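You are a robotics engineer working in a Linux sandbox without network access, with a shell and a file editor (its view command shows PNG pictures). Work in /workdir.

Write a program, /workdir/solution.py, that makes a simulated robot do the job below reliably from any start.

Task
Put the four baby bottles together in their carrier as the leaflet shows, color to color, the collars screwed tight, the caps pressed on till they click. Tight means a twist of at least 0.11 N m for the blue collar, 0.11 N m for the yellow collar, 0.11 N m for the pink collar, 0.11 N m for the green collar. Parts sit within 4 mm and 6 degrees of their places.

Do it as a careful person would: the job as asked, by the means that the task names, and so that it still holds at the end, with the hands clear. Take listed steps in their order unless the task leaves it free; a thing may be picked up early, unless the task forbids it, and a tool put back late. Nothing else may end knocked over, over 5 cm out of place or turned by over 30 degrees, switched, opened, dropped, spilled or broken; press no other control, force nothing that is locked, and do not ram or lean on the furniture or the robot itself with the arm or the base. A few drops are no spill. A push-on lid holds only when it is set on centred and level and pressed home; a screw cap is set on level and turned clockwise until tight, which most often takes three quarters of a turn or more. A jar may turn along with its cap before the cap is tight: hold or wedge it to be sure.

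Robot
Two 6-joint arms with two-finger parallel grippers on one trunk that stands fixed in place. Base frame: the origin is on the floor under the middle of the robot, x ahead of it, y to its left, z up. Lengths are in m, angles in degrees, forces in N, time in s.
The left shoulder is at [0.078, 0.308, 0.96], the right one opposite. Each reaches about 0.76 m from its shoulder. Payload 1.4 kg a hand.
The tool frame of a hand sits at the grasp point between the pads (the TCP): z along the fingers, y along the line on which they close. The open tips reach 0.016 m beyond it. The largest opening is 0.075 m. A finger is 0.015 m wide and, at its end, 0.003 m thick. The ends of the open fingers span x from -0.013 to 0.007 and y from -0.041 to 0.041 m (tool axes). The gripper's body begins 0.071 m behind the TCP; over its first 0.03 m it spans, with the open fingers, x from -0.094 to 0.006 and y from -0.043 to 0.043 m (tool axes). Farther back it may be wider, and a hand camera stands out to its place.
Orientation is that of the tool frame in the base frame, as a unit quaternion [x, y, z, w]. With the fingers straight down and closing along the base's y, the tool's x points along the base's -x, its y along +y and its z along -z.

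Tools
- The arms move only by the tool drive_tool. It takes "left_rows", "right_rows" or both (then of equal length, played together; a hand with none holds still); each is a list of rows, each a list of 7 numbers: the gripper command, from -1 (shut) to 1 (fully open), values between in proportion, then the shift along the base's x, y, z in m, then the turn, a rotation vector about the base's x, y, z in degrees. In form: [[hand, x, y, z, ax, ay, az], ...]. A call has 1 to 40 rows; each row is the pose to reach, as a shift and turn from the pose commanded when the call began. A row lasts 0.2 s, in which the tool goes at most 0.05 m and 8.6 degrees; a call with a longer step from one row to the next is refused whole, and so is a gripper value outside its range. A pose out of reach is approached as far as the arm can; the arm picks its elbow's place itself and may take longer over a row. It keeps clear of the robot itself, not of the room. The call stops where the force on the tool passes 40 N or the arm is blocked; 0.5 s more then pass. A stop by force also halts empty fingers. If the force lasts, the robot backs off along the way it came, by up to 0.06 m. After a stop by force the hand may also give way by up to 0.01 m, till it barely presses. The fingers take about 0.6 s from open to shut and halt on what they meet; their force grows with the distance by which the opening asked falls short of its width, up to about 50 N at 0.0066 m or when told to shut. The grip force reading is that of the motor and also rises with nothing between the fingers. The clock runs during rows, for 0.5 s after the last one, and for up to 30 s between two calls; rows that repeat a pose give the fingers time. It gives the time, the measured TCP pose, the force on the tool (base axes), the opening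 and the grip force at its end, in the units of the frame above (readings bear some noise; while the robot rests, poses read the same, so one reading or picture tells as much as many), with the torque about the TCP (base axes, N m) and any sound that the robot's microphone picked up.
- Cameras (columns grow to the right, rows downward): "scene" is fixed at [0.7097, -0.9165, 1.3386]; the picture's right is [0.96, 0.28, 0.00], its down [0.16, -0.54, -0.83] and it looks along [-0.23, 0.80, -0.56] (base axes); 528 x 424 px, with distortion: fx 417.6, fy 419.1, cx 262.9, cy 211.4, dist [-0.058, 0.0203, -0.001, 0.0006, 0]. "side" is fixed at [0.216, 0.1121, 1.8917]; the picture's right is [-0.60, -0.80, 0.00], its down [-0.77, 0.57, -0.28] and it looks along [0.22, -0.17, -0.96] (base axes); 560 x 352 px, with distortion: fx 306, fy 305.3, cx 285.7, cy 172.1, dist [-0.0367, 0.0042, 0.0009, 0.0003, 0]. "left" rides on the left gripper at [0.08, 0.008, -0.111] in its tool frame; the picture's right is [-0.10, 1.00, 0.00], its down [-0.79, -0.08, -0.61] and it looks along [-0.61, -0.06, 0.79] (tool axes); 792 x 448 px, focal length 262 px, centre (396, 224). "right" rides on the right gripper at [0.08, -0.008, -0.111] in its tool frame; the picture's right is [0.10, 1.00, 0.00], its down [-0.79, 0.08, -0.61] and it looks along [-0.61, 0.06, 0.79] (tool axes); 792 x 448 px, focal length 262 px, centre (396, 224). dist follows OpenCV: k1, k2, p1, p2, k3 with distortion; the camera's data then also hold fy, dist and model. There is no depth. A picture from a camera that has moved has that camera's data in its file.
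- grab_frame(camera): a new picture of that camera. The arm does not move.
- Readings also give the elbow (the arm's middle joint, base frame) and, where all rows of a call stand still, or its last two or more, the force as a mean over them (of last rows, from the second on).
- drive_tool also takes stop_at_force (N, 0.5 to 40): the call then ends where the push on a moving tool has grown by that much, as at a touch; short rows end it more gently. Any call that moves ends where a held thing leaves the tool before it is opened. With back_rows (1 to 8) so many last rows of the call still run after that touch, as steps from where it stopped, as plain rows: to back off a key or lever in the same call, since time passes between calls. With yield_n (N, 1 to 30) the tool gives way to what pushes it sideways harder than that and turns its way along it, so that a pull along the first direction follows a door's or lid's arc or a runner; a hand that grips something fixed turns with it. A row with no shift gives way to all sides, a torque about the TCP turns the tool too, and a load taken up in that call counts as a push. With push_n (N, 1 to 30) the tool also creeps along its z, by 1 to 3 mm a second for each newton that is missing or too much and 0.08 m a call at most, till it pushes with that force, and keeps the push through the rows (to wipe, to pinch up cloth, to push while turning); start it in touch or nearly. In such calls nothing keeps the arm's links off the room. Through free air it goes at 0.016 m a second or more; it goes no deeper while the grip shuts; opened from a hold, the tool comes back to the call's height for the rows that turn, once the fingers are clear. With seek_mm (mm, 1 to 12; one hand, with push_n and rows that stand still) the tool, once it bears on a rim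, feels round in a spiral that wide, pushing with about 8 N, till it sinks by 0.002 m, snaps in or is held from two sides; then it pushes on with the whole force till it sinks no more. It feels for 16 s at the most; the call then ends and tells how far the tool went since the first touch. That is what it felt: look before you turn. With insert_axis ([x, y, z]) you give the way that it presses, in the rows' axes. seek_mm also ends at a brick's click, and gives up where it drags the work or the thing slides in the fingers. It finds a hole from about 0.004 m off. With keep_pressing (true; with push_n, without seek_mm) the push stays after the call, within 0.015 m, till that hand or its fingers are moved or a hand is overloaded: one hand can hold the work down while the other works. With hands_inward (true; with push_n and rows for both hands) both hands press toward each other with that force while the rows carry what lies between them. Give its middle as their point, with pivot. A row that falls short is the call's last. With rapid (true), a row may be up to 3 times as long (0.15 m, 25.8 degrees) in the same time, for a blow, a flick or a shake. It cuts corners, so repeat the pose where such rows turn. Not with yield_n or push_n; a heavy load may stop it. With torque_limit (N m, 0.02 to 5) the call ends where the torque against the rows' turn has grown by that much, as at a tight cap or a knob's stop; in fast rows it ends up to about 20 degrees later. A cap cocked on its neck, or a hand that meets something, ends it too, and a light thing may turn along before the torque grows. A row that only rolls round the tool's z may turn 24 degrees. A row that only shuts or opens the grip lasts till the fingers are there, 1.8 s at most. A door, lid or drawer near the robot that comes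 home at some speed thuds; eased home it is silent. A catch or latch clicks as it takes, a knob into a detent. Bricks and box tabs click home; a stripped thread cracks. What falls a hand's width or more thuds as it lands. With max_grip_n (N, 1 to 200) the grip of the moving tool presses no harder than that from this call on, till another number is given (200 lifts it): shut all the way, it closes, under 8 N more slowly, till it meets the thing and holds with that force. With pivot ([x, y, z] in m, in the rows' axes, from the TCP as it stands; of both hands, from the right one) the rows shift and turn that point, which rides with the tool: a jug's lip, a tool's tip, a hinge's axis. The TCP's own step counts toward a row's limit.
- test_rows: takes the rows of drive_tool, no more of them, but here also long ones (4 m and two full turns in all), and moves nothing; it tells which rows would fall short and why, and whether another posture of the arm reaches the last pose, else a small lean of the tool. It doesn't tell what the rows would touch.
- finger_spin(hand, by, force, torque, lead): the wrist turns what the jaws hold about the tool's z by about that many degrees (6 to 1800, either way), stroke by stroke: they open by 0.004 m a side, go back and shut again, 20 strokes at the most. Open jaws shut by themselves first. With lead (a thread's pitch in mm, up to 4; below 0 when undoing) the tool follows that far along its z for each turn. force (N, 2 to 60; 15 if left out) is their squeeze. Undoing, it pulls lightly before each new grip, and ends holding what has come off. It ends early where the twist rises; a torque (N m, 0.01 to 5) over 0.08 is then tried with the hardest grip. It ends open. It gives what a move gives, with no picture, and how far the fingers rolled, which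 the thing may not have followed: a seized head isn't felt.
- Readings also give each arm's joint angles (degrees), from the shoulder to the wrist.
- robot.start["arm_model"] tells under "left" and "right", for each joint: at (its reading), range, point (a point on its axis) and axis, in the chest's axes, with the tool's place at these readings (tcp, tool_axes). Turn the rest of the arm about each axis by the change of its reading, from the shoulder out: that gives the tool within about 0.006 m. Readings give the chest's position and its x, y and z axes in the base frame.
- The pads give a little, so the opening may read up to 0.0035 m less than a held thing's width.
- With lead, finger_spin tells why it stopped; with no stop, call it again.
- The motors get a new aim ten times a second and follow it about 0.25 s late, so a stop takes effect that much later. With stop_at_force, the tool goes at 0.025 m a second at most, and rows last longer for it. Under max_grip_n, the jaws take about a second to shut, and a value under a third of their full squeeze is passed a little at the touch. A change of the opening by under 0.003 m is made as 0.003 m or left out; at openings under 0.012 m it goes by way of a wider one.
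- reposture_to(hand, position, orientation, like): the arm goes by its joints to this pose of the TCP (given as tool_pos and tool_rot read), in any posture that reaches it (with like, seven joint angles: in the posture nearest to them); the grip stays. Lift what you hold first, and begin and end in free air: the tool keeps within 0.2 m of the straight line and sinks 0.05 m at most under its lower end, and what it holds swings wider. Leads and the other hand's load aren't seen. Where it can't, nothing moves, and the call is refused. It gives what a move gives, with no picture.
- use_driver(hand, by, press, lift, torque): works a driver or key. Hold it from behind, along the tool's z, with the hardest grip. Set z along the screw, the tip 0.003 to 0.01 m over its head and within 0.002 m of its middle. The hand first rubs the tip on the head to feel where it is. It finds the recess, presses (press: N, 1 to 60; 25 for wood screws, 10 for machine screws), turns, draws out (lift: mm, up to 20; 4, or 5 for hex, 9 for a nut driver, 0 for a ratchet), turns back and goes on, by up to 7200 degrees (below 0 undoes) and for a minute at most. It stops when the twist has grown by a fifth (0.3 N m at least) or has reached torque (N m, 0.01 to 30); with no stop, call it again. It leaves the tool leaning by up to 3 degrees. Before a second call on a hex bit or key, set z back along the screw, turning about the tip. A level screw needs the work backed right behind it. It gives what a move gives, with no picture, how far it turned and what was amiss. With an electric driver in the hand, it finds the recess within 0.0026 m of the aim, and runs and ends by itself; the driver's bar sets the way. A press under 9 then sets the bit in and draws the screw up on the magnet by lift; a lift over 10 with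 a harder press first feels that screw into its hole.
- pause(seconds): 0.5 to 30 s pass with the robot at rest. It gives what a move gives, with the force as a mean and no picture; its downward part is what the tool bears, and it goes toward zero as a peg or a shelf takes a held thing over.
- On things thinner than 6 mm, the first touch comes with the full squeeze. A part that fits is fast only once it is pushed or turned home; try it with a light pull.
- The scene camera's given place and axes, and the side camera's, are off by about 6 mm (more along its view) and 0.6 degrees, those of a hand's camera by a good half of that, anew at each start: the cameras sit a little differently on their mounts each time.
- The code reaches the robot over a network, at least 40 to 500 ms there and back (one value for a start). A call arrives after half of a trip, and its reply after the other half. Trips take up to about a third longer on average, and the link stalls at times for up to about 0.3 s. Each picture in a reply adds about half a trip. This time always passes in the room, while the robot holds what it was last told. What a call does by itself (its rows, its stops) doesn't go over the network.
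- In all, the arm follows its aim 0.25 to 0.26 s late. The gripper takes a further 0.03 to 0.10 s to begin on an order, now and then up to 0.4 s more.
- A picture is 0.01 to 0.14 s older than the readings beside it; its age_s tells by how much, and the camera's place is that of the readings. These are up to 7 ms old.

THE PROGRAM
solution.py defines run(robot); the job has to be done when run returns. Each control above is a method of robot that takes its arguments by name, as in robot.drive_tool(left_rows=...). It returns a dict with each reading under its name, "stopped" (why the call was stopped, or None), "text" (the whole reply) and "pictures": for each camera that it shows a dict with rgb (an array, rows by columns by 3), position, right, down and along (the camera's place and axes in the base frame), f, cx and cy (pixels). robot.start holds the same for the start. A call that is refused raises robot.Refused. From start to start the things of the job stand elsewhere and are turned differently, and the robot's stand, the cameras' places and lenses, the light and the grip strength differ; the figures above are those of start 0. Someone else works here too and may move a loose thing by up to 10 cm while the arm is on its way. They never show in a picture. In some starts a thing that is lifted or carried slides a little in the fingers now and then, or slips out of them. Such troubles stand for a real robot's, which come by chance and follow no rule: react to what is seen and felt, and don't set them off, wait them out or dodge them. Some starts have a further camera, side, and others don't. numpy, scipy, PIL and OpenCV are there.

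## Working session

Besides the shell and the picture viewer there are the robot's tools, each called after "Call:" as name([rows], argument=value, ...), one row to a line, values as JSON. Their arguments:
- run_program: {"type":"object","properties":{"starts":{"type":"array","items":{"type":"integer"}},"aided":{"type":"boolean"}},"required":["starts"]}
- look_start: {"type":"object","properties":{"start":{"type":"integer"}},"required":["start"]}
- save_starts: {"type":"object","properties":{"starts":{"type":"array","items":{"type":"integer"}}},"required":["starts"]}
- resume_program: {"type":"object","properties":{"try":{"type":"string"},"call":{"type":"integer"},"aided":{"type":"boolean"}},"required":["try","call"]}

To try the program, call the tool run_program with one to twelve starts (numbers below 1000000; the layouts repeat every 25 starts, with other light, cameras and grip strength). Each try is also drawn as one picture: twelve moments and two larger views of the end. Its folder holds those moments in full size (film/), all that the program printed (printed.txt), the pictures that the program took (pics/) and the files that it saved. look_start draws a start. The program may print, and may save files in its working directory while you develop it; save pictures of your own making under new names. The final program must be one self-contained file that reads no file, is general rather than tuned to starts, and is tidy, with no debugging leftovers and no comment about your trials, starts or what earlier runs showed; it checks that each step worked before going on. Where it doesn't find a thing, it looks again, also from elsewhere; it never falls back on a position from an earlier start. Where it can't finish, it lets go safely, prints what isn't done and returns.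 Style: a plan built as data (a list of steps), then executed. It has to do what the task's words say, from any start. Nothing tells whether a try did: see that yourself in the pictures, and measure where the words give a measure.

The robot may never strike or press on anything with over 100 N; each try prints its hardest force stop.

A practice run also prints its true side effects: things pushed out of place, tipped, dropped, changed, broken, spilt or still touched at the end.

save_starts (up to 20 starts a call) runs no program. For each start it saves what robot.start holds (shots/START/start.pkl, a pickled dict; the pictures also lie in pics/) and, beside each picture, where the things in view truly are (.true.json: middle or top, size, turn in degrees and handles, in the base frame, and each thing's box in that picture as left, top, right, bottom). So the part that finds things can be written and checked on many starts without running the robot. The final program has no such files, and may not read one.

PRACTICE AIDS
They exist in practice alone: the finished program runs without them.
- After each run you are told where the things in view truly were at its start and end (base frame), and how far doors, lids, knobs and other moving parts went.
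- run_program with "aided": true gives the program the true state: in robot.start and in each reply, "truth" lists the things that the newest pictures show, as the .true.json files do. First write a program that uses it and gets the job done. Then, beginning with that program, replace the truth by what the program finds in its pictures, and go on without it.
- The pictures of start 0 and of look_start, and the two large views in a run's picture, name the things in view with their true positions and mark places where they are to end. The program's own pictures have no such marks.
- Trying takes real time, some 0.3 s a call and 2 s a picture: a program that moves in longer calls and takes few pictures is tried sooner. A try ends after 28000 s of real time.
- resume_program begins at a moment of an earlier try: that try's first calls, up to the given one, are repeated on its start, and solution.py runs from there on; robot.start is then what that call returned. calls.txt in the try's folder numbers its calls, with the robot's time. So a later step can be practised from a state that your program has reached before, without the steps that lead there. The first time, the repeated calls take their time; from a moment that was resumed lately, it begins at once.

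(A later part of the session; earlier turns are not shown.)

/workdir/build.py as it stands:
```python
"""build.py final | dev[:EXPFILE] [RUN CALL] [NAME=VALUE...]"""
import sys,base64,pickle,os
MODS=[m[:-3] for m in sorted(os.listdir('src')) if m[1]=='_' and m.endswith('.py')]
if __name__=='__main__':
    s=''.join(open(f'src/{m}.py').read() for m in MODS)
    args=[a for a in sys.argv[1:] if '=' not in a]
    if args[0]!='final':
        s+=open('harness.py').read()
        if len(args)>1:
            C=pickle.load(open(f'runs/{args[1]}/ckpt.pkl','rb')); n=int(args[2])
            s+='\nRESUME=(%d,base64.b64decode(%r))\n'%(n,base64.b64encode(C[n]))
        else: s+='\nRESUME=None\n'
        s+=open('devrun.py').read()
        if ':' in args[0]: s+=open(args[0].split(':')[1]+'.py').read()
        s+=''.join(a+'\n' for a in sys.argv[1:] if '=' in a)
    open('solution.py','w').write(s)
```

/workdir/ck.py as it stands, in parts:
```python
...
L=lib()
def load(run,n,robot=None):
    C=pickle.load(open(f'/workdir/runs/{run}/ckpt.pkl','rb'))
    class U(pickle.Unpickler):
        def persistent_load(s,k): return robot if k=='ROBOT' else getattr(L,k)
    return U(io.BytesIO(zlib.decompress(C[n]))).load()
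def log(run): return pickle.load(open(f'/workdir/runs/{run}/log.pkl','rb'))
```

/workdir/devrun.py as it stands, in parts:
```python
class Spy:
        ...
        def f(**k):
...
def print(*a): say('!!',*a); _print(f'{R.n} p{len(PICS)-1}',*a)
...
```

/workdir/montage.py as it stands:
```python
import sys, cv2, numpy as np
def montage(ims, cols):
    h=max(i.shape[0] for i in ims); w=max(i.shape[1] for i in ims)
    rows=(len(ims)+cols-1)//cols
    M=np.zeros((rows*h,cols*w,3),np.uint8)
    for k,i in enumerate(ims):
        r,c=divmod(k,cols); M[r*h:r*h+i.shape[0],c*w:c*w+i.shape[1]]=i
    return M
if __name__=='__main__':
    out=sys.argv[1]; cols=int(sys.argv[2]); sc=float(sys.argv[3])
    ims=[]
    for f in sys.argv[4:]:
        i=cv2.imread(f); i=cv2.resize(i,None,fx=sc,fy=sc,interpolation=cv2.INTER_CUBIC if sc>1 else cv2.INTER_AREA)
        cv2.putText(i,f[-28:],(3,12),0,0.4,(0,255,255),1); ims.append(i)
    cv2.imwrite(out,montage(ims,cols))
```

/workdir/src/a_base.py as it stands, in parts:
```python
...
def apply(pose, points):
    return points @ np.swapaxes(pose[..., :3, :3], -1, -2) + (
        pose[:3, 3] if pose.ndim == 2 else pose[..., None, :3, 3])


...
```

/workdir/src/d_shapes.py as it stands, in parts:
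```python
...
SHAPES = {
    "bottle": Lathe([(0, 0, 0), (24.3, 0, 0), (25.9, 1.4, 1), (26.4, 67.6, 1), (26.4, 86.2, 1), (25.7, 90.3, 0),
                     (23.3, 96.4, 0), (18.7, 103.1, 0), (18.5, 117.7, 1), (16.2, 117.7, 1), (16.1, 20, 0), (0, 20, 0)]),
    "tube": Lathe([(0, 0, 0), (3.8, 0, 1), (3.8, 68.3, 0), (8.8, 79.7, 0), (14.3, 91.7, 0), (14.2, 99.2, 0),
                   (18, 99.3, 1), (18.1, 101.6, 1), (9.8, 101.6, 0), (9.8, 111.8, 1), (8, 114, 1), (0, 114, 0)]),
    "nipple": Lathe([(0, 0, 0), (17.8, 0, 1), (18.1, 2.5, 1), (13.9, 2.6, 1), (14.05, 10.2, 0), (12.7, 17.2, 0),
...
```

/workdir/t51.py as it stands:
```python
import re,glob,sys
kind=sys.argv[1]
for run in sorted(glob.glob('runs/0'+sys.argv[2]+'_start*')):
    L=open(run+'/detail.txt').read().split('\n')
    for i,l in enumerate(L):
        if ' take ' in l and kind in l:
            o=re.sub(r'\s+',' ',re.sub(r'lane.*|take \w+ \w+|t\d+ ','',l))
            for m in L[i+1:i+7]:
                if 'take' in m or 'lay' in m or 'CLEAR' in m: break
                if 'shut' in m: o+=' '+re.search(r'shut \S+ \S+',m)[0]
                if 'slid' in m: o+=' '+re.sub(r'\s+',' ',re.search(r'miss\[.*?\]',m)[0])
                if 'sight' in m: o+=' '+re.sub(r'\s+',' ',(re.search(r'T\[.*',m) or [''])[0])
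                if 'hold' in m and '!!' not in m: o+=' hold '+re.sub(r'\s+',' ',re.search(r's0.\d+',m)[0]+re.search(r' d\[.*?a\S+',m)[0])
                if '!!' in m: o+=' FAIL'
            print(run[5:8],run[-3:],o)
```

```bash
cd /workdir; python t51.py nipple 28 | head -60; cat pics.py; ls runs/029_start126 runs/029_start126/pics | head -30
```

```text
028 112 262 p83 left cost0.1 w27 lean15 at[ 318.2 -116.1 770. ] til T[-1.2 1.7 0.7] tilt 0/0 miss[ 0.2 0.6 -1. ] shut 26.8 f4.5 hold s0.47 d[-0.2 0.4 -0.5] a1.6
028 112 279 p88 right cost0.1 w27 lean23 at[ 463.7 -138.8 770. ] til T[-1.4 0.1 0.2] tilt 0/0 miss[-1.5 1.4 -0.9] shut 26.8 f7.5 hold s0.59 d[-1.5 -0.3 0.3] a0.6
028 112 297 p93 right cost0.0 w27 lean7 at[ 383.8 -142.4 770. ] til T[-0.6 0.3 0.2] tilt 0/0 miss[ 0.2 0.2 -0.5] shut 26.6 f4.8 hold s0.51 d[ 0.6 -0.4 -1.6] a0.7
028 112 314 p98 left cost0.1 w27 lean23 at[529.8 22.6 761. ] til T[-2.4 0.2 0.4] tilt 0/0 miss[-2. -0.1 -0.7] shut 27.0 f7.8 hold s0.51 d[ 1.4 0.3 -2. ] a3.3
028 113 294 p103 right cost0.0 w27 lean0 at[ 393.6 -182. 770. ] til T[-1.1 0.8 -0.1] tilt 0/0 miss[ 0. 0.1 -0.3] shut 26.8 f6.6 hold s0.52 d[ 0.4 -0.5 -1.6] a1.0
028 113 311 p108 right cost0.0 w27 lean7 at[ 309.4 -162.7 770. ] til T[-0. 0.9 0.1] tilt 0/0 miss[-1.1 -0.7 -0.3] shut 26.6 f10.9 hold s0.58 d[-0.4 0.1 0.1] a0.3
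028 113 328 p113 right cost0.1 w27 lean15 at[ 511.1 -154.6 770. ] til T[-0.7 -0.1 0.1] tilt 0/0 miss[-0.6 0.5 -0.1] shut 26.4 f9.7 hold s0.60 d[ 0.4 -0.3 0.6] a2.6
028 113 345 p118 right cost0.3 w27 lean30 at[ 250.6 -413. 761. ] til T[-0.6 0.9 1.2] tilt 0/0 miss[-0.9 1.3 -0.6] shut 26.4 f8.6 hold s0.51 d[-0.2 0.1 1.5] a2.3
028 114 311 p105 right cost0.0 w27 lean0 at[ 377.6 -320.5 770. ] til T[-0.3 0.4 1. ] tilt 0/0 miss[ 0.4 -1.9 -0.2] shut 26.6 f6.8 hold s0.53 d[ 0.9 -0.4 -0.6] a1.5
028 114 330 p110 right cost0.0 w27 lean0 at[ 308.9 -345.2 770. ] til T[ 0.3 -0.2 0.8] tilt 0/0 miss[-1.1 0.8 0.2] shut 27.0 f6.8 hold s0.62 d[ 2.2 -0.5 -2.7] a1.5
028 114 348 p115 right cost0.0 w27 lean0 at[ 243.6 -333.1 770. ] til T[ 0.6 -0.4 1. ] tilt 0/0 miss[-0.1 -0.7 0.1] shut 26.2 f7.1 hold s0.60 d[ 1.4 -0.2 -2. ] a0.9
028 114 445 p149 right cost0.1 w27 lean7 at[360.7 47. 761. ] til T[-1.1 0.1 0.7] tilt 0/0 miss[-0.5 -0.2 -0.7] shut 27.0 f5.6 hold s0.66 d[ 1.2 -0.1 -1.8] a1.0
028 114 542 p183 right cost0.1 w27 lean7 at[367.5 41.1 761. ] til T[-0.8 0.6 0.9] tilt 0/0 miss[ 2.5 -2.1 -1.4] shut 26.6 f9.7 hold s0.66 d[ 2. -0.1 -2. ] a0.8
028 114 561 p188 right cost0.4 w27 lean0 at[ 458.5 -279.1 765.4] til T[-1.9 1. 0.2] tilt 20/18 miss[-1.2 -0.5 -0.4] shut 14.4 f15.8 hold s0.33 d[-1.4 0.3 1. ] a15.1 FAIL
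028 114 632 p218 right cost0.0 w27 lean7 at[367.2 42.8 761. ] til T[-1.2 -0.2 0.9] tilt 0/0 miss[-2. 1.1 -0.6] shut 26.6 f7.4 hold s0.62 d[ 0.7 -0.3 -2. ] a1.4
028 114 730 p252 right cost0.1 w27 lean7 at[368.5 44. 761. ] til T[-1.4 0.3 1. ] tilt 0/0 miss[-0.3 1.3 0.9] shut 27.0 f5.2 hold s0.65 d[ 1.9 -0.1 -1.4] a1.1
028 115 257 p81 right cost0.0 w27 lean0 at[ 380.6 -157.1 770. ] til T[ 0.2 -0.6 0.5] tilt 0/0 miss[-0.5 0.1 0.1] shut 26.9 f4.7 hold s0.65 d[ 1.2 0. -1.1] a0.8
028 115 275 p86 right cost0.1 w27 lean15 at[ 537. -417.8 761. ] til T[-2.6 -0.6 0.4] tilt 0/0 miss[ 1.5 -0.8 1.4] shut 26.9 f6.9 hold s0.57 d[-0.2 -0. 1.2] a1.0
028 115 294 p91 right cost0.7 w27 lean45 at[ 581.7 -179.1 767.3] til T[-2. -0.3 0. ] tilt 28/30 miss[-2.5 0.7 -1.8] shut 21.5 f5.8 hold s0.52 d[-1.1 0.2 0.5] a4.0
028 115 313 p96 left cost1.2 w27 lean-45 at[ 240.4 -179.5 766.9] til T[-3.7 -1. 0.8] tilt 31/30 miss[-2.1 3.3 -3.6] shut 31.2 f6.8 hold s0.69 d[-0.7 -2.1 -3.3] a8.3
028 115 416 p130 left cost0.2 w27 lean15 at[404.9 -86.1 761. ] til T[-1.3 -0.2 0.3] tilt 0/0 miss[0.7 0.1 3.1] shut 26.9 f5.7 hold s0.54 d[ 1.8 0.2 -1.4] a0.3
028 117 378 p136 left cost0.1 w27 lean15 at[ 308.1 -152.7 770. ] til T[-2.6 -0.5 1.8] tilt 0/0 miss[ 1. 1.3 -1.3] shut 26.7 f5.0 hold s0.59 d[-0.1 0.2 -1.7] a2.1
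028 117 398 p141 right cost0.1 w27 lean15 at[483.7 -74.3 761. ] til T[-3.2 0.3 0.5] tilt 0/0 miss[-0.2 -0.7 0.9] shut 26.7 f6.7 hold s0.58 d[-0.1 -0.4 0.7] a1.9
028 117 416 p146 right cost0.0 w27 lean0 at[ 322.2 -208.6 770. ] til T[ 0.3 -0.2 1.1] tilt 0/0 miss[-3.8 -0.3 -1.3] shut 26.7 f9.9 hold s0.59 d[-0.2 -0.5 -1.5] a0.8
028 117 435 p151 right cost0.0 w27 lean0 at[ 403. -183.5 770. ] til T[-0.1 -0.2 0.8] tilt 0/0 miss[-0.4 0.3 -1.3] shut 26.5 f10.4 hold s0.64 d[ 0.7 -0.3 -0.2] a1.1
028 118 377 p137 right cost0.0 w27 lean0 at[ 471. -412.2 761. ] til T[-1.6 0.1 0.9] tilt 0/0 miss[-1.7 1.4 -0.9] shut 26.5 f6.7 hold s0.55 d[ 2.6 -0.1 -2.3] a0.3
028 118 403 p143 right cost0.0 w27 lean0 at[ 325.8 -157.7 770. ] til T[-1. 1.4 0.6] tilt 0/0 miss[-0.2 0.7 0.2] shut 26.9 f7.0 hold s0.45 d[ 0.3 -0.2 -0.4] a2.0
028 118 420 p148 right cost0.0 w27 lean7 at[ 425.8 -193.1 770. ] til T[-0.9 0.2 0.1] tilt 0/0 miss[-0.9 1.4 -1.1] shut 26.9 f8.9 hold s0.56 d[ 1. 0.3 -1.3] a1.7
028 118 438 p153 right cost2.2 w11 lean52 at[ 717.3 -231.8 761. ] til T[-2.6 -0.4 -0.7] tilt 0/0 miss[-1.6 -0.6 -2.4] shut 10.5 f7.3 hold s0.44 d[ 0.4 0.3 -0.5] a1.7
028 119 271 p98 right cost0.1 w27 lean23 at[ 352.3 -354.3 770. ] til T[-0.2 -0.1 0.5] tilt 0/0 miss[1.6 0.7 0.4] shut 26.4 f6.1 hold s0.54 d[-0.6 0.3 1.5] a1.5
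028 119 289 p103 right cost0.0 w27 lean7 at[ 421.1 -318.1 770. ] til T[0.7 0.2 0.4] tilt 0/0 miss[-0.3 0.7 -1.3] shut 26.7 f5.7 hold s0.62 d[-0.1 0.3 -0.3] a2.4
028 119 307 p108 right cost0.1 w27 lean15 at[ 539.5 -327.8 770. ] til T[0.7 0.5 1.1] tilt 0/0 miss[-2.8 -0.1 -4.5] shut 26.9 f6.0 hold s0.54 d[0.6 0.3 0.4] a1.1
028 120 257 p81 left cost0.2 w27 lean23 at[ 343.9 -154.2 770. ] til T[-1.9 0.4 0.4] tilt 0/0 miss[-0.5 0.8 -2.2] shut 27.2 f4.7 hold s0.59 d[-1. 0. 0.3] a1.6
028 120 276 p86 right cost0.1 w27 lean15 at[ 260.6 -184.2 770. ] til T[ 0.6 2.4 -0.2] tilt 0/0 miss[0.1 0.4 0.3] shut 26.9 f9.0 hold s0.58 d[ 0.5 0.3 -0.3] a0.6
028 120 294 p91 right cost0.0 w27 lean0 at[ 382.4 -259.6 770. ] til T[ 0.1 0.6 -0.2] tilt 0/0 miss[-1.3 0.4 -0.5] shut 26.6 f4.6 hold s0.51 d[ 0.4 0.4 -1. ] a0.4
028 120 312 p96 right cost0.0 w27 lean0 at[ 450.4 -204.7 770. ] til T[0.2 0.1 0.1] tilt 0/0 miss[-0.2 -0.3 0.7] shut 26.9 f8.9 hold s0.60 d[ 1.3 0.3 -0.9] a0.9
"""pics.py RUN OUT half size idx... : zoomed overlay of logged shots around their things (half<=0 whole picture)"""
from dev import *
from build import MODS
from montage import montage
import cv2
L=lib(*MODS,'debug')
def load(run):
    P,R=pickle.load(open(f'runs/{run}/log.pkl','rb')); F=sorted((f for f in glob.glob(f'runs/{run}/pics/*.png') if not f.split('/')[-1].startswith('000_')),key=lambda f:int(f.split('/')[-1].split('_')[0]))[-len(P):]
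    for e,f in zip(P,F): e['file']=f
    return P,R
def view(e):
    a=L.Arm(FakeRobot(0),e['hand']); a.mount=e['mount']
    return L.View(a,cv2.imread(e['file'])[...,::-1].copy(),e['focal'],np.array([395.5,223.5]),e['angles'],e['opening'],e['pose'])
if __name__=='__main__':
  P,R=load(sys.argv[1]); half,size=float(sys.argv[3]),int(sys.argv[4]); idx=[]
  for x in sys.argv[5:]: idx+=list(range(int(x.split('-')[0]),int(x.split('-')[-1])+1))
  ims=[]
  for i in idx:
    e=P[i]; v=view(e); T=[L.Thing(*x) for x in e['things']]; c=T[0].middle if T else v.tool[:3,3]
    im=L.overlay(v,T,c,half,size) if half>0 else cv2.resize(v.rgb[...,::-1],(size,size*448//792)); cv2.putText(im,f"{i} {e['note']}",(3,14),0,.45,(0,255,255),1); ims.append(im)
  cv2.imwrite(sys.argv[2],montage(ims,max(1,1600//size)))
runs/029_start126:
calls.txt
ckpt.pkl
detail.txt
film
film.png
log.pkl
pics
printed.txt
solution.py

runs/029_start126/pics:
000_left.json
000_left.png
000_right.json
000_right.png
000_scene.json
000_scene.png
000_side.json
000_side.png
005_left.json
005_left.png
007_left.json
007_left.png
009_left.json
009_left.png
012_left.json
012_left.png
014_left.json
014_left.png
```

```bash
cd /workdir; cat harness.py devrun.py build.py; cat ck.py
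```

```text
# ---- dev harness
import pickle,time,io,zlib,base64
np.set_printoptions(precision=1,suppress=True,linewidth=170)
PICS=[];REPLIES=[];CKPT={};DETAIL=[]
def dumps(obj):
    G=globals()
    class P(pickle.Pickler):
        def persistent_id(s,o):
            if type(o).__name__ in('Spy','FakeRobot','Robot'): return 'ROBOT'
            if isinstance(o,type) and G.get(o.__name__) is o and o.__module__==Thing.__module__: return o.__name__
    b=io.BytesIO(); P(b).dump(obj); return zlib.compress(b.getvalue(),1)
def loads(data,robot):
    G=globals()
    class U(pickle.Unpickler):
        def persistent_load(s,n): return robot if n=='ROBOT' else G[n]
    return U(io.BytesIO(zlib.decompress(data))).load()

class Spy:
    def __init__(s,r,n=0): s.r=r; s.start=r.start; s.Refused=r.Refused; s.n=n; s.truth=r.start.get('truth',[]); s.t=0
    def __getattr__(s,name):
        def f(**k):
            s.n+=1; o=getattr(s.r,name)(**k)
            if o.get('truth'): s.truth=o['truth']
            if name!='grab_frame':
                s.t=o.get('time_s',s.t); o.pop('pictures',None)
                REPLIES.append((s.n,name,k,{a:b for a,b in o.items() if a!='truth'}))
                extra=[l for l in o['text'].split('\n') if not l.startswith(('left_','right_','time_s','chest','stops so far')) and 'joints allow a turn' not in l]
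                if any(extra): say('   ##',' | '.join(extra)[:300])
            return o
        return f
R=H=None; _print=print
def say(*a): DETAIL.append(f'{R.n} t{R.t:.0f} p{len(PICS)-1} '+' '.join(map(str,a)))
def print(*a): say('!!',*a); _print(f'{R.n} p{len(PICS)-1}',*a)
def true_of(th):
    c=[t for t in R.truth if th.kind in t['name'].split()[-1] and (th.colour not in COLOURS or th.colour in t['name'])]
    if not c or th.pose is None: return ''
    m=th.middle+(th.kind=='carrier')*.015*UP; t=min(c,key=lambda t:np.linalg.norm(m-t['centre'])); d=(m-t['centre'])*1e3
    return f" T{d} tilt {th.tilt/DEG:.0f}/{t['tilt']}" if np.linalg.norm(d)<40 or th.colour in COLOURS else ' T?'
def wrap(cls,name):
    def deco(g):
        f=getattr(cls,name); setattr(cls,name,lambda *a,**k:g(f,*a,**k))
    return deco
def snap(): return [(t.kind,t.colour,t.pose.copy()) for t in H.world.things if t.pose is not None]
@wrap(Arm,'look')
def _(f,a):
    v=f(a); PICS.append(dict(hand=a.name,angles=v.angles,opening=v.opening,pose=v.pose,mount=a.mount,note='',things=[],n=R.n,truth=R.truth,focal=v.focal,all=snap(),fits=[])); return v
@wrap(Workplace,'fit')
def _(f,w,th,views,leeway,moves):
    t0=time.process_time(); o=f(w,th,views,leeway,moves); new=replace(th,pose=o.pose); held=any(a.load is th for a in w.arms); P=PICS[-1]
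    R3=views[0].tool[:3,:3].T if held else np.eye(3)
    say(f"   {'hold' if held else 'sight'} {th} s{o.support:.2f} n{o.edges} p{paint_match(new,views,w.standing(th))[0]:.2f} d{R3@(new.middle-th.middle)*1e3} a{angle_between(new.pose[:3,2],th.pose[:3,2])/DEG:.1f}"+true_of(new)+(' MULTI' if time.process_time()-t0>.25 else ''))
    P['fits'].append(dict(thing=(th.kind,th.colour,th.pose.copy()),riders=[(t.kind,t.colour,t.pose.copy()) for t in w.riders(th)],pose=o.pose,support=o.support,held=held))
    P['things']+=[(t.kind,t.colour,o.pose@invert(th.pose)@t.pose) for t in [th,*w.riders(th)]]; P['note']+=f'{th.kind[:3]}{o.support:.2f} '; return o
@wrap(Workplace,'sits')
def _(f,w,part,colour,views,*l):
    o=f(w,part,colour,views,*l); seat=w.seat(part.kind,colour,part in w.fast).pose; tr=replace(part,pose=seat); O=w.standing(part); V=best_views(tr,views,O,6)
    fit=fit_edges(tr,V,O,[2*MM]*3+[3*DEG]*3,3,9); tr.pose=fit.pose; miss=apply(invert(seat)@fit.pose,part.shape.middle)-part.shape.middle
    say(f'   sits {part} {o} s{fit.support:.2f} n{fit.edges} miss{miss*1e3} a{angle_between(fit.pose[:3,2],seat[:3,2])/DEG:.1f}'+true_of(tr))
    PICS[-1]['things'].insert(0,(part.kind,part.colour,fit.pose)); PICS[-1]['note']+=f'sits{o}'; return o
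@wrap(Workplace,'locate')
def _(f,w,views):
    lost=[t for t in w.things if t.pose is None]; f(w,views)
    say('located',[f'{t} {"NONE" if t.pose is None else np.round(t.middle*1e3)}' for t in lost if len(lost)<15 or t.pose is None])
@wrap(Arm,'shut')
def _(f,a,force): f(a,force); say(f'   shut {a.opening*1e3:.1f} f{a.reply[a.name+"_grasp_force"]} z{a.pose[2,3]*1e3:.1f}')
@wrap(Arm,'bear')
def _(f,a,P,F): f(a,P,F); say(f'   bear {np.reshape(F,(-1,3))[-1]} F{a.force} Mz{a.moment[2]:.2f} d{(a.pose[:3,3]-P[-1][:3,3])*1e3}')
@wrap(Arm,'slide')
def _(f,a,goal,speed=.5,**k):
    f(a,goal,speed,**k)
    if speed<.16: say(f'   slid miss{(a.pose[:3,3]-goal[:3,3])*1e3} F{a.force}')
@wrap(Hands,'take')
def _(f,h,m): say(f'  take {m.thing} {m.arm.name} cost{m.cost:.1f} w{m.grasp.width*1e3:.0f} lean{np.arctan2(m.grasp.pose[0,2],-m.grasp.pose[2,2])/DEG:.0f} at{m.thing.middle*1e3} tilt{m.thing.tilt/DEG:.0f} lane{m.stop.lane*1e3} open{m.stop.opening*1e3:.0f}'); f(h,m)
@wrap(Hands,'lay')
def _(f,h,a,spot): say(f'  lay {a.load} at{spot.pose[:3,3]*1e3}'); f(h,a,spot)
def ckpt(h,label): CKPT[R.n]=dumps(h); say('CKPT',label)
for _n in('fetch','put','screw','press','inspect'):
    @wrap(Hands,_n)
    def _(f,h,kind,colour,_n=_n):
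        ckpt(h,f'{_n} {kind} {colour}')
        if R.n>=STOP_AT or (_n,kind) == STOP_STEP: raise KeyboardInterrupt
        f(h,kind,colour)
@wrap(Hands,'get_clear')
def _(f,h): say('CLEAR'); f(h)
@wrap(Hands,'survey')
def _(f,h):
    say('SURVEY')
    if h.surveys>=MAX_SURVEYS: raise KeyboardInterrupt
    return f(h)
STOP_AT=1500; MAX_SURVEYS=4; STOP_STEP=None; EXPERIMENT=None
_run=run; _init=Hands.__init__
def run(robot):
    global R,H
    R=Spy(robot,RESUME[0] if RESUME else 0)
    def init(h,r):
        global H
        H=h
        if RESUME: h.__dict__.update(loads(RESUME[1],R).__dict__); Hands.explore=lambda *a:None; Hands.fetch=Hands.fetch if RESUME[0]<62 else Hands.explore
        else: _init(h,r)
    Hands.__init__=init
    try: EXPERIMENT(Hands(R)) if EXPERIMENT else _run(R)
    except KeyboardInterrupt: pass
    finally:
        _print(f'calls {R.n} t{R.t:.0f} cpu {time.process_time():.0f}')
        pickle.dump((PICS,REPLIES),open('log.pkl','wb')); pickle.dump(CKPT,open('ckpt.pkl','wb')); open('detail.txt','w').write('\n'.join(DETAIL)+'\n')
"""build.py final | dev[:EXPFILE] [RUN CALL] [NAME=VALUE...]"""
import sys,base64,pickle,os
MODS=[m[:-3] for m in sorted(os.listdir('src')) if m[1]=='_' and m.endswith('.py')]
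if __name__=='__main__':
    s=''.join(open(f'src/{m}.py').read() for m in MODS)
    args=[a for a in sys.argv[1:] if '=' not in a]
    if args[0]!='final':
        s+=open('harness.py').read()
        if len(args)>1:
            C=pickle.load(open(f'runs/{args[1]}/ckpt.pkl','rb')); n=int(args[2])
            s+='\nRESUME=(%d,base64.b64decode(%r))\n'%(n,base64.b64encode(C[n]))
        else: s+='\nRESUME=None\n'
        s+=open('devrun.py').read()
        if ':' in args[0]: s+=open(args[0].split(':')[1]+'.py').read()
        s+=''.join(a+'\n' for a in sys.argv[1:] if '=' in a)
    open('solution.py','w').write(s)
"""load checkpoints offline: L,H=load('026_start102',604)"""
import pickle,io,zlib,types,sys,os
import numpy as np
np.set_printoptions(precision=1,suppress=True,linewidth=190)
def lib():
    m=types.ModuleType('lib'); sys.modules['lib']=m
    for f in sorted(os.listdir('/workdir/src')):
        if f[1]=='_' and f.endswith('.py'): exec(compile(open('/workdir/src/'+f).read(),'/workdir/src/'+f,'exec'),m.__dict__)
    return m
L=lib()
def load(run,n,robot=None):
    C=pickle.load(open(f'/workdir/runs/{run}/ckpt.pkl','rb'))
    class U(pickle.Unpickler):
        def persistent_load(s,k): return robot if k=='ROBOT' else getattr(L,k)
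    return U(io.BytesIO(zlib.decompress(C[n]))).load()
def log(run): return pickle.load(open(f'/workdir/runs/{run}/log.pkl','rb'))
```

```bash
cd /workdir; export OMP_NUM_THREADS=1; sed -n '/^561 /,/^572 /p' runs/028_start114/detail.txt | cut -c1-220; python - <<'E'
import pickle,glob,cv2,numpy as np
from montage import montage
ims=[]
for run,i in (('028_start114',189),('028_start114',190),('029_start126',91),('029_start126',92),('029_start126',186),('029_start131',238),('028_start115',93),('028_start115',98)):
    P,R=pickle.load(open(f'runs/{run}/log.pkl','rb')); F=sorted((f for f in glob.glob(f'runs/{run}/pics/*.png') if not f.split('/')[-1].startswith('000_')),key=lambda f:int(f.split('/')[-1].split('_')[0]))[-len(P):]
    im=cv2.imread(F[i]); c=im[120:300,306:486]; c=cv2.resize(c,(400,400),interpolation=cv2.INTER_CUBIC); cv2.putText(c,f"{run[-3:]} {i} {P[i]['opening']*1e3:.1f} {P[i]['note']}",(3,14),0,.45,(0,255,255),1); ims.append(c)
cv2.imwrite('/tmp/a.png',montage(ims,4))
E
```

```text
561 t1201 p188    sight pink bottle s0.62 n154 p0.86 d[ 0.5 -1.9 -0.3] a0.3 T[-0.9 -1.4  0.3] tilt 0/0
561 t1201 p188    sits beige nipple True s0.61 n123 miss[-1.6 -2.   2.6] a0.6 T[-2.8 -1.1  3.1] tilt 0/0
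561 t1201 p188 CKPT put nipple green
561 t1201 p188   take beige nipple right cost0.4 w27 lean0 at[ 458.5 -279.1  765.4] tilt18 lane[ 0.  0. 64.] open43
563 t1206 p189    sight beige nipple s0.62 n117 p1.01 d[-0.4  1.1  0.8] a1.6 T[-1.9  1.   0.2] tilt 20/18
565 t1211 p189    slid miss[-1.2 -0.5 -0.4] F[-0.3  0.2  0.6]
566 t1213 p189    shut 14.4 f15.8 z763.7
568 t1216 p190    hold beige nipple s0.33 n45 p0.81 d[-1.4  0.3  1. ] a15.1 T[-0.3  0.2  0.6] tilt 31/23 MULTI
568 t1216 p190 !! Could not put the green nipple: the beige nipple does not show in the fingers as it should.
568 t1216 p190 CLEAR
569 t1219 p190    shut 14.8 f7.6 z829.7
572 t1228 p190    slid miss[-0.4 -0.6  3.6] F[4.  3.4 3.2]
```

View /tmp/a.png

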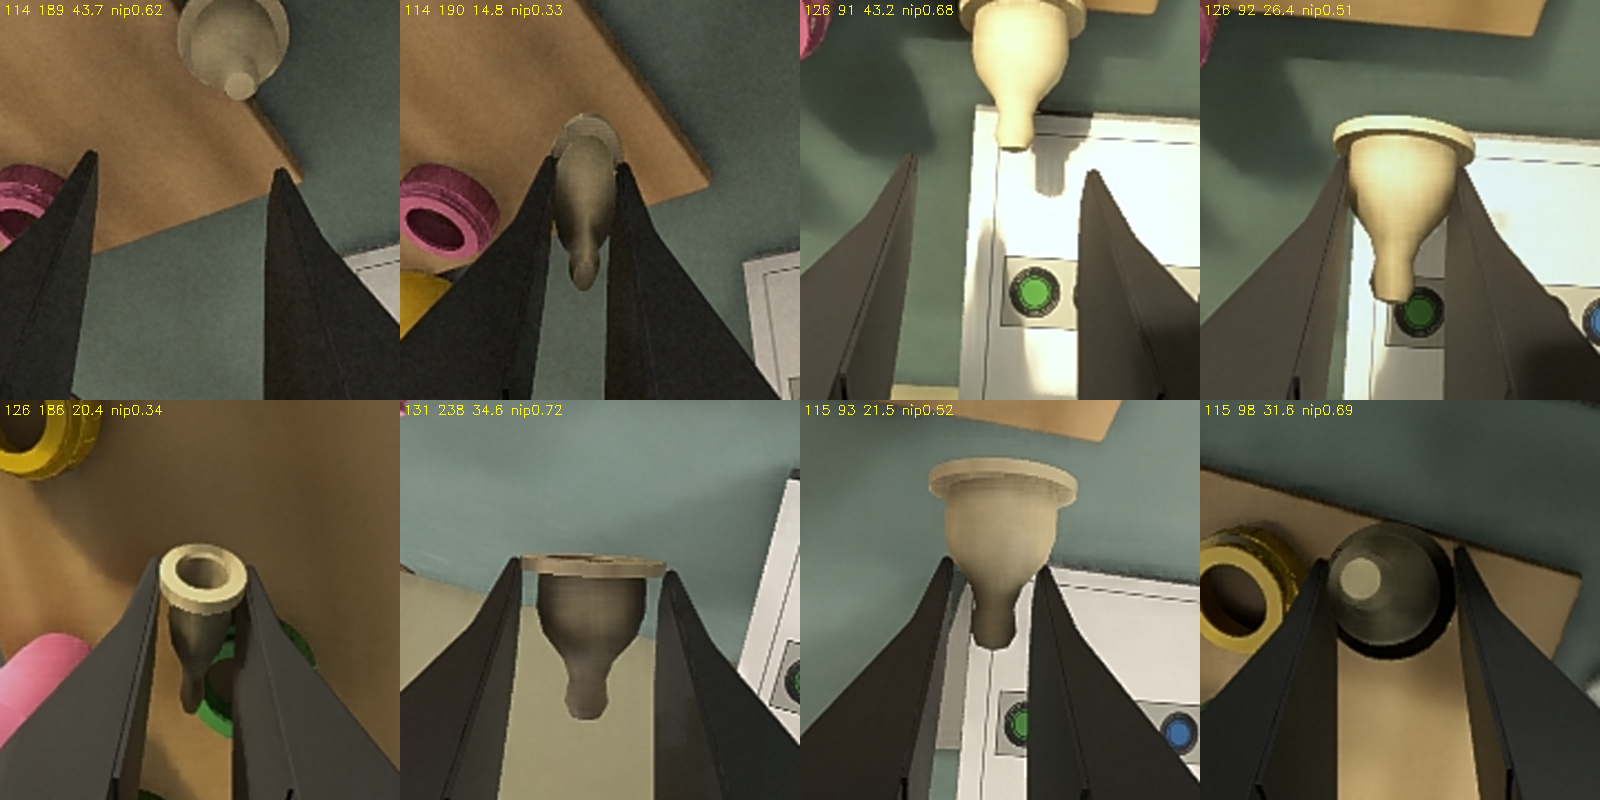

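```bash
cd /workdir; export OMP_NUM_THREADS=1; cat > t52.py <<'E'
from ck import *
import re,glob
from scipy.spatial.transform import Rotation
rows=[]
for run in sorted(glob.glob('runs/02[689]_start*')):
    try: P,R=log(run[5:])
    except Exception: continue
    for i,(n,name,k,o) in enumerate(R):
        if k.get('max_grip_n')==6:
            hand='left' if 'left_rows' in k else 'right'
            before=R[i-1][3][hand+'_gripper_width']
            p=[e for e in P if e['n']<n][-1]
            if not p['things'] or p['things'][0][0]!='nipple' or before<.018: continue
            pose=p['things'][0][2]; m=L.apply(pose,L.SHAPES['nipple'].middle)
            c=[t for t in p['truth'] if 'nipple' in t['name']]
            t=min(c,key=lambda t:np.linalg.norm(m-t['centre']))
            Rt=Rotation.from_quat(o[hand+'_tool_rot']).as_matrix(); y=Rt[:,1]
            head=np.degrees(np.arctan2(y[1],y[0]))
            after=R[i+1][3][hand+'_gripper_width']
            print(run[5:8],run[-3:],n,hand[0],f"open {before*1e3:.1f} shut {o[hand+'_gripper_width']*1e3:.1f} after {after*1e3:.1f} dt {o['time_s']-R[i-1][3]['time_s']:.1f} f {o[hand+'_grasp_force']} yz {y[2]:.2f} rel {(head-t['turn'])%180:.0f} tilt {t['tilt']}",t['name'], 'F',o[hand+'_ft_force'])
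print(t)
E
python t52.py | sort -k8 -n | cut -c1-200
```

```text
Traceback (most recent call last):
  File "/workdir/t52.py", line 20, in <module>
    print(run[5:8],run[-3:],n,hand[0],f"open {before*1e3:.1f} shut {o[hand+'_gripper_width']*1e3:.1f} after {after*1e3:.1f} dt {o['time_s']-R[i-1][3]['time_s']:.1f} f {o[hand+'_grasp_force']} yz {y[2]:.2f} rel {(head-t['turn'])%180:.0f} tilt {t['tilt']}",t['name'], 'F',o[hand+'_ft_force'])
                                                                                                                                                                                                                         ~^^^^^^^^
KeyError: 'turn'
```

```bash
cd /workdir; export OMP_NUM_THREADS=1; python - <<'E'
from ck import *
P,R=log('029_start139')
for t in P[121]['truth']: print(t)
print(R[200][3]['text'])
E
```

```text
{'name': 'bottle carrier', 'centre': [0.363, -0.099, 0.758], 'size': [0.33, 0.09, 0.036], 'yaw': -42.0, 'tilt': 0, 'foot_top_z': [0.74, 0.776]}
{'name': 'blue baby bottle', 'centre': [0.273, -0.016, 0.809], 'size': [0.052, 0.053, 0.118], 'yaw': 29.0, 'tilt': 0, 'foot_top_z': [0.75, 0.868]}
{'name': 'vent tube', 'centre': [0.395, -0.127, 0.825], 'size': [0.036, 0.036, 0.114], 'yaw': 156.0, 'tilt': 0, 'foot_top_z': [0.768, 0.882]}
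{'name': 'bottle nipple', 'centre': [0.395, -0.126, 0.891], 'size': [0.035, 0.035, 0.042], 'yaw': 175.0, 'tilt': 0, 'foot_top_z': [0.87, 0.912]}
{'name': 'yellow baby bottle', 'centre': [0.333, -0.071, 0.809], 'size': [0.052, 0.053, 0.118], 'yaw': -173.0, 'tilt': 0, 'foot_top_z': [0.75, 0.868]}
{'name': 'vent tube', 'centre': [0.333, -0.072, 0.825], 'size': [0.036, 0.036, 0.114], 'yaw': -33.0, 'tilt': 0, 'foot_top_z': [0.768, 0.882]}
{'name': 'bottle nipple', 'centre': [0.273, -0.016, 0.891], 'size': [0.035, 0.035, 0.042], 'yaw': -67.0, 'tilt': 0, 'foot_top_z': [0.87, 0.912]}
{'name': 'pink baby bottle', 'centre': [0.395, -0.126, 0.809], 'size': [0.052, 0.053, 0.118], 'yaw': -73.0, 'tilt': 0, 'foot_top_z': [0.75, 0.868]}
{'name': 'vent tube', 'centre': [0.456, -0.181, 0.825], 'size': [0.036, 0.036, 0.114], 'yaw': -175.0, 'tilt': 0, 'foot_top_z': [0.768, 0.882]}
{'name': 'bottle nipple', 'centre': [0.332, -0.073, 0.891], 'size': [0.035, 0.035, 0.042], 'yaw': -17.0, 'tilt': 0, 'foot_top_z': [0.87, 0.912]}
{'name': 'green baby bottle', 'centre': [0.455, -0.181, 0.809], 'size': [0.052, 0.053, 0.118], 'yaw': -114.0, 'tilt': 0, 'foot_top_z': [0.75, 0.868]}
{'name': 'vent tube', 'centre': [0.272, -0.015, 0.825], 'size': [0.036, 0.036, 0.114], 'yaw': 57.0, 'tilt': 0, 'foot_top_z': [0.768, 0.882]}
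{'name': 'bottle nipple', 'centre': [0.46, -0.279, 0.766], 'size': [0.035, 0.035, 0.042], 'yaw': 75.0, 'tilt': 18, 'foot_top_z': [0.739, 0.792]}
{'name': 'blue collar', 'centre': [0.405, -0.415, 0.758], 'size': [0.048, 0.049, 0.019], 'yaw': 90.0, 'tilt': 0, 'foot_top_z': [0.749, 0.768]}
{'name': 'blue bottle cap', 'centre': [0.325, -0.497, 0.774], 'size': [0.047, 0.048, 0.05], 'yaw': 90.0, 'tilt': 0, 'foot_top_z': [0.749, 0.799]}
{'name': 'yellow collar', 'centre': [0.2, -0.416, 0.757], 'size': [0.048, 0.049, 0.019], 'yaw': -45.0, 'tilt': 20, 'foot_top_z': [0.737, 0.778]}
time_s: 570.8
left_tool_pos: [0.2468, 0.4179, 0.9824]
left_tool_rot: [-0.135, 0.99, 0.01, -0.025]
left_ft_force: [1.3, 0.5, 0.6]
left_moment: [0.03, -0.05, 0.03]
left_gripper_width: 0.0239
left_grasp_force: 0.0
left_joint angles: [-28.2, 0.1, 0.0, 104.5, 77.7, 92.0, -12.6]
left_elbow: [0.078, 0.3099, 1.224]
right_tool_pos: [0.3077, -0.3456, 0.785]
right_tool_rot: [0.097, 0.995, 0.007, -0.02]
right_ft_force: [-0.3, 0.6, 0.7]
right_moment: [0.02, 0.03, -0.04]
right_gripper_width: 0.0434
right_grasp_force: 0.0
right_joint angles: [-10.9, 24.0, 0.0, 124.7, 33.7, 89.3, 0.2]
right_elbow: [0.1848, -0.3241, 1.201]
right joints allow a turn about the tool's z of: [120.0, -120.0]
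chest position: [-0.0, 0.0, 0.9602]
chest axes: [[1.0, 0.0, 0.0], [0.0, 1.0, 0.0], [0.0, 0.0, 1.0]]
```

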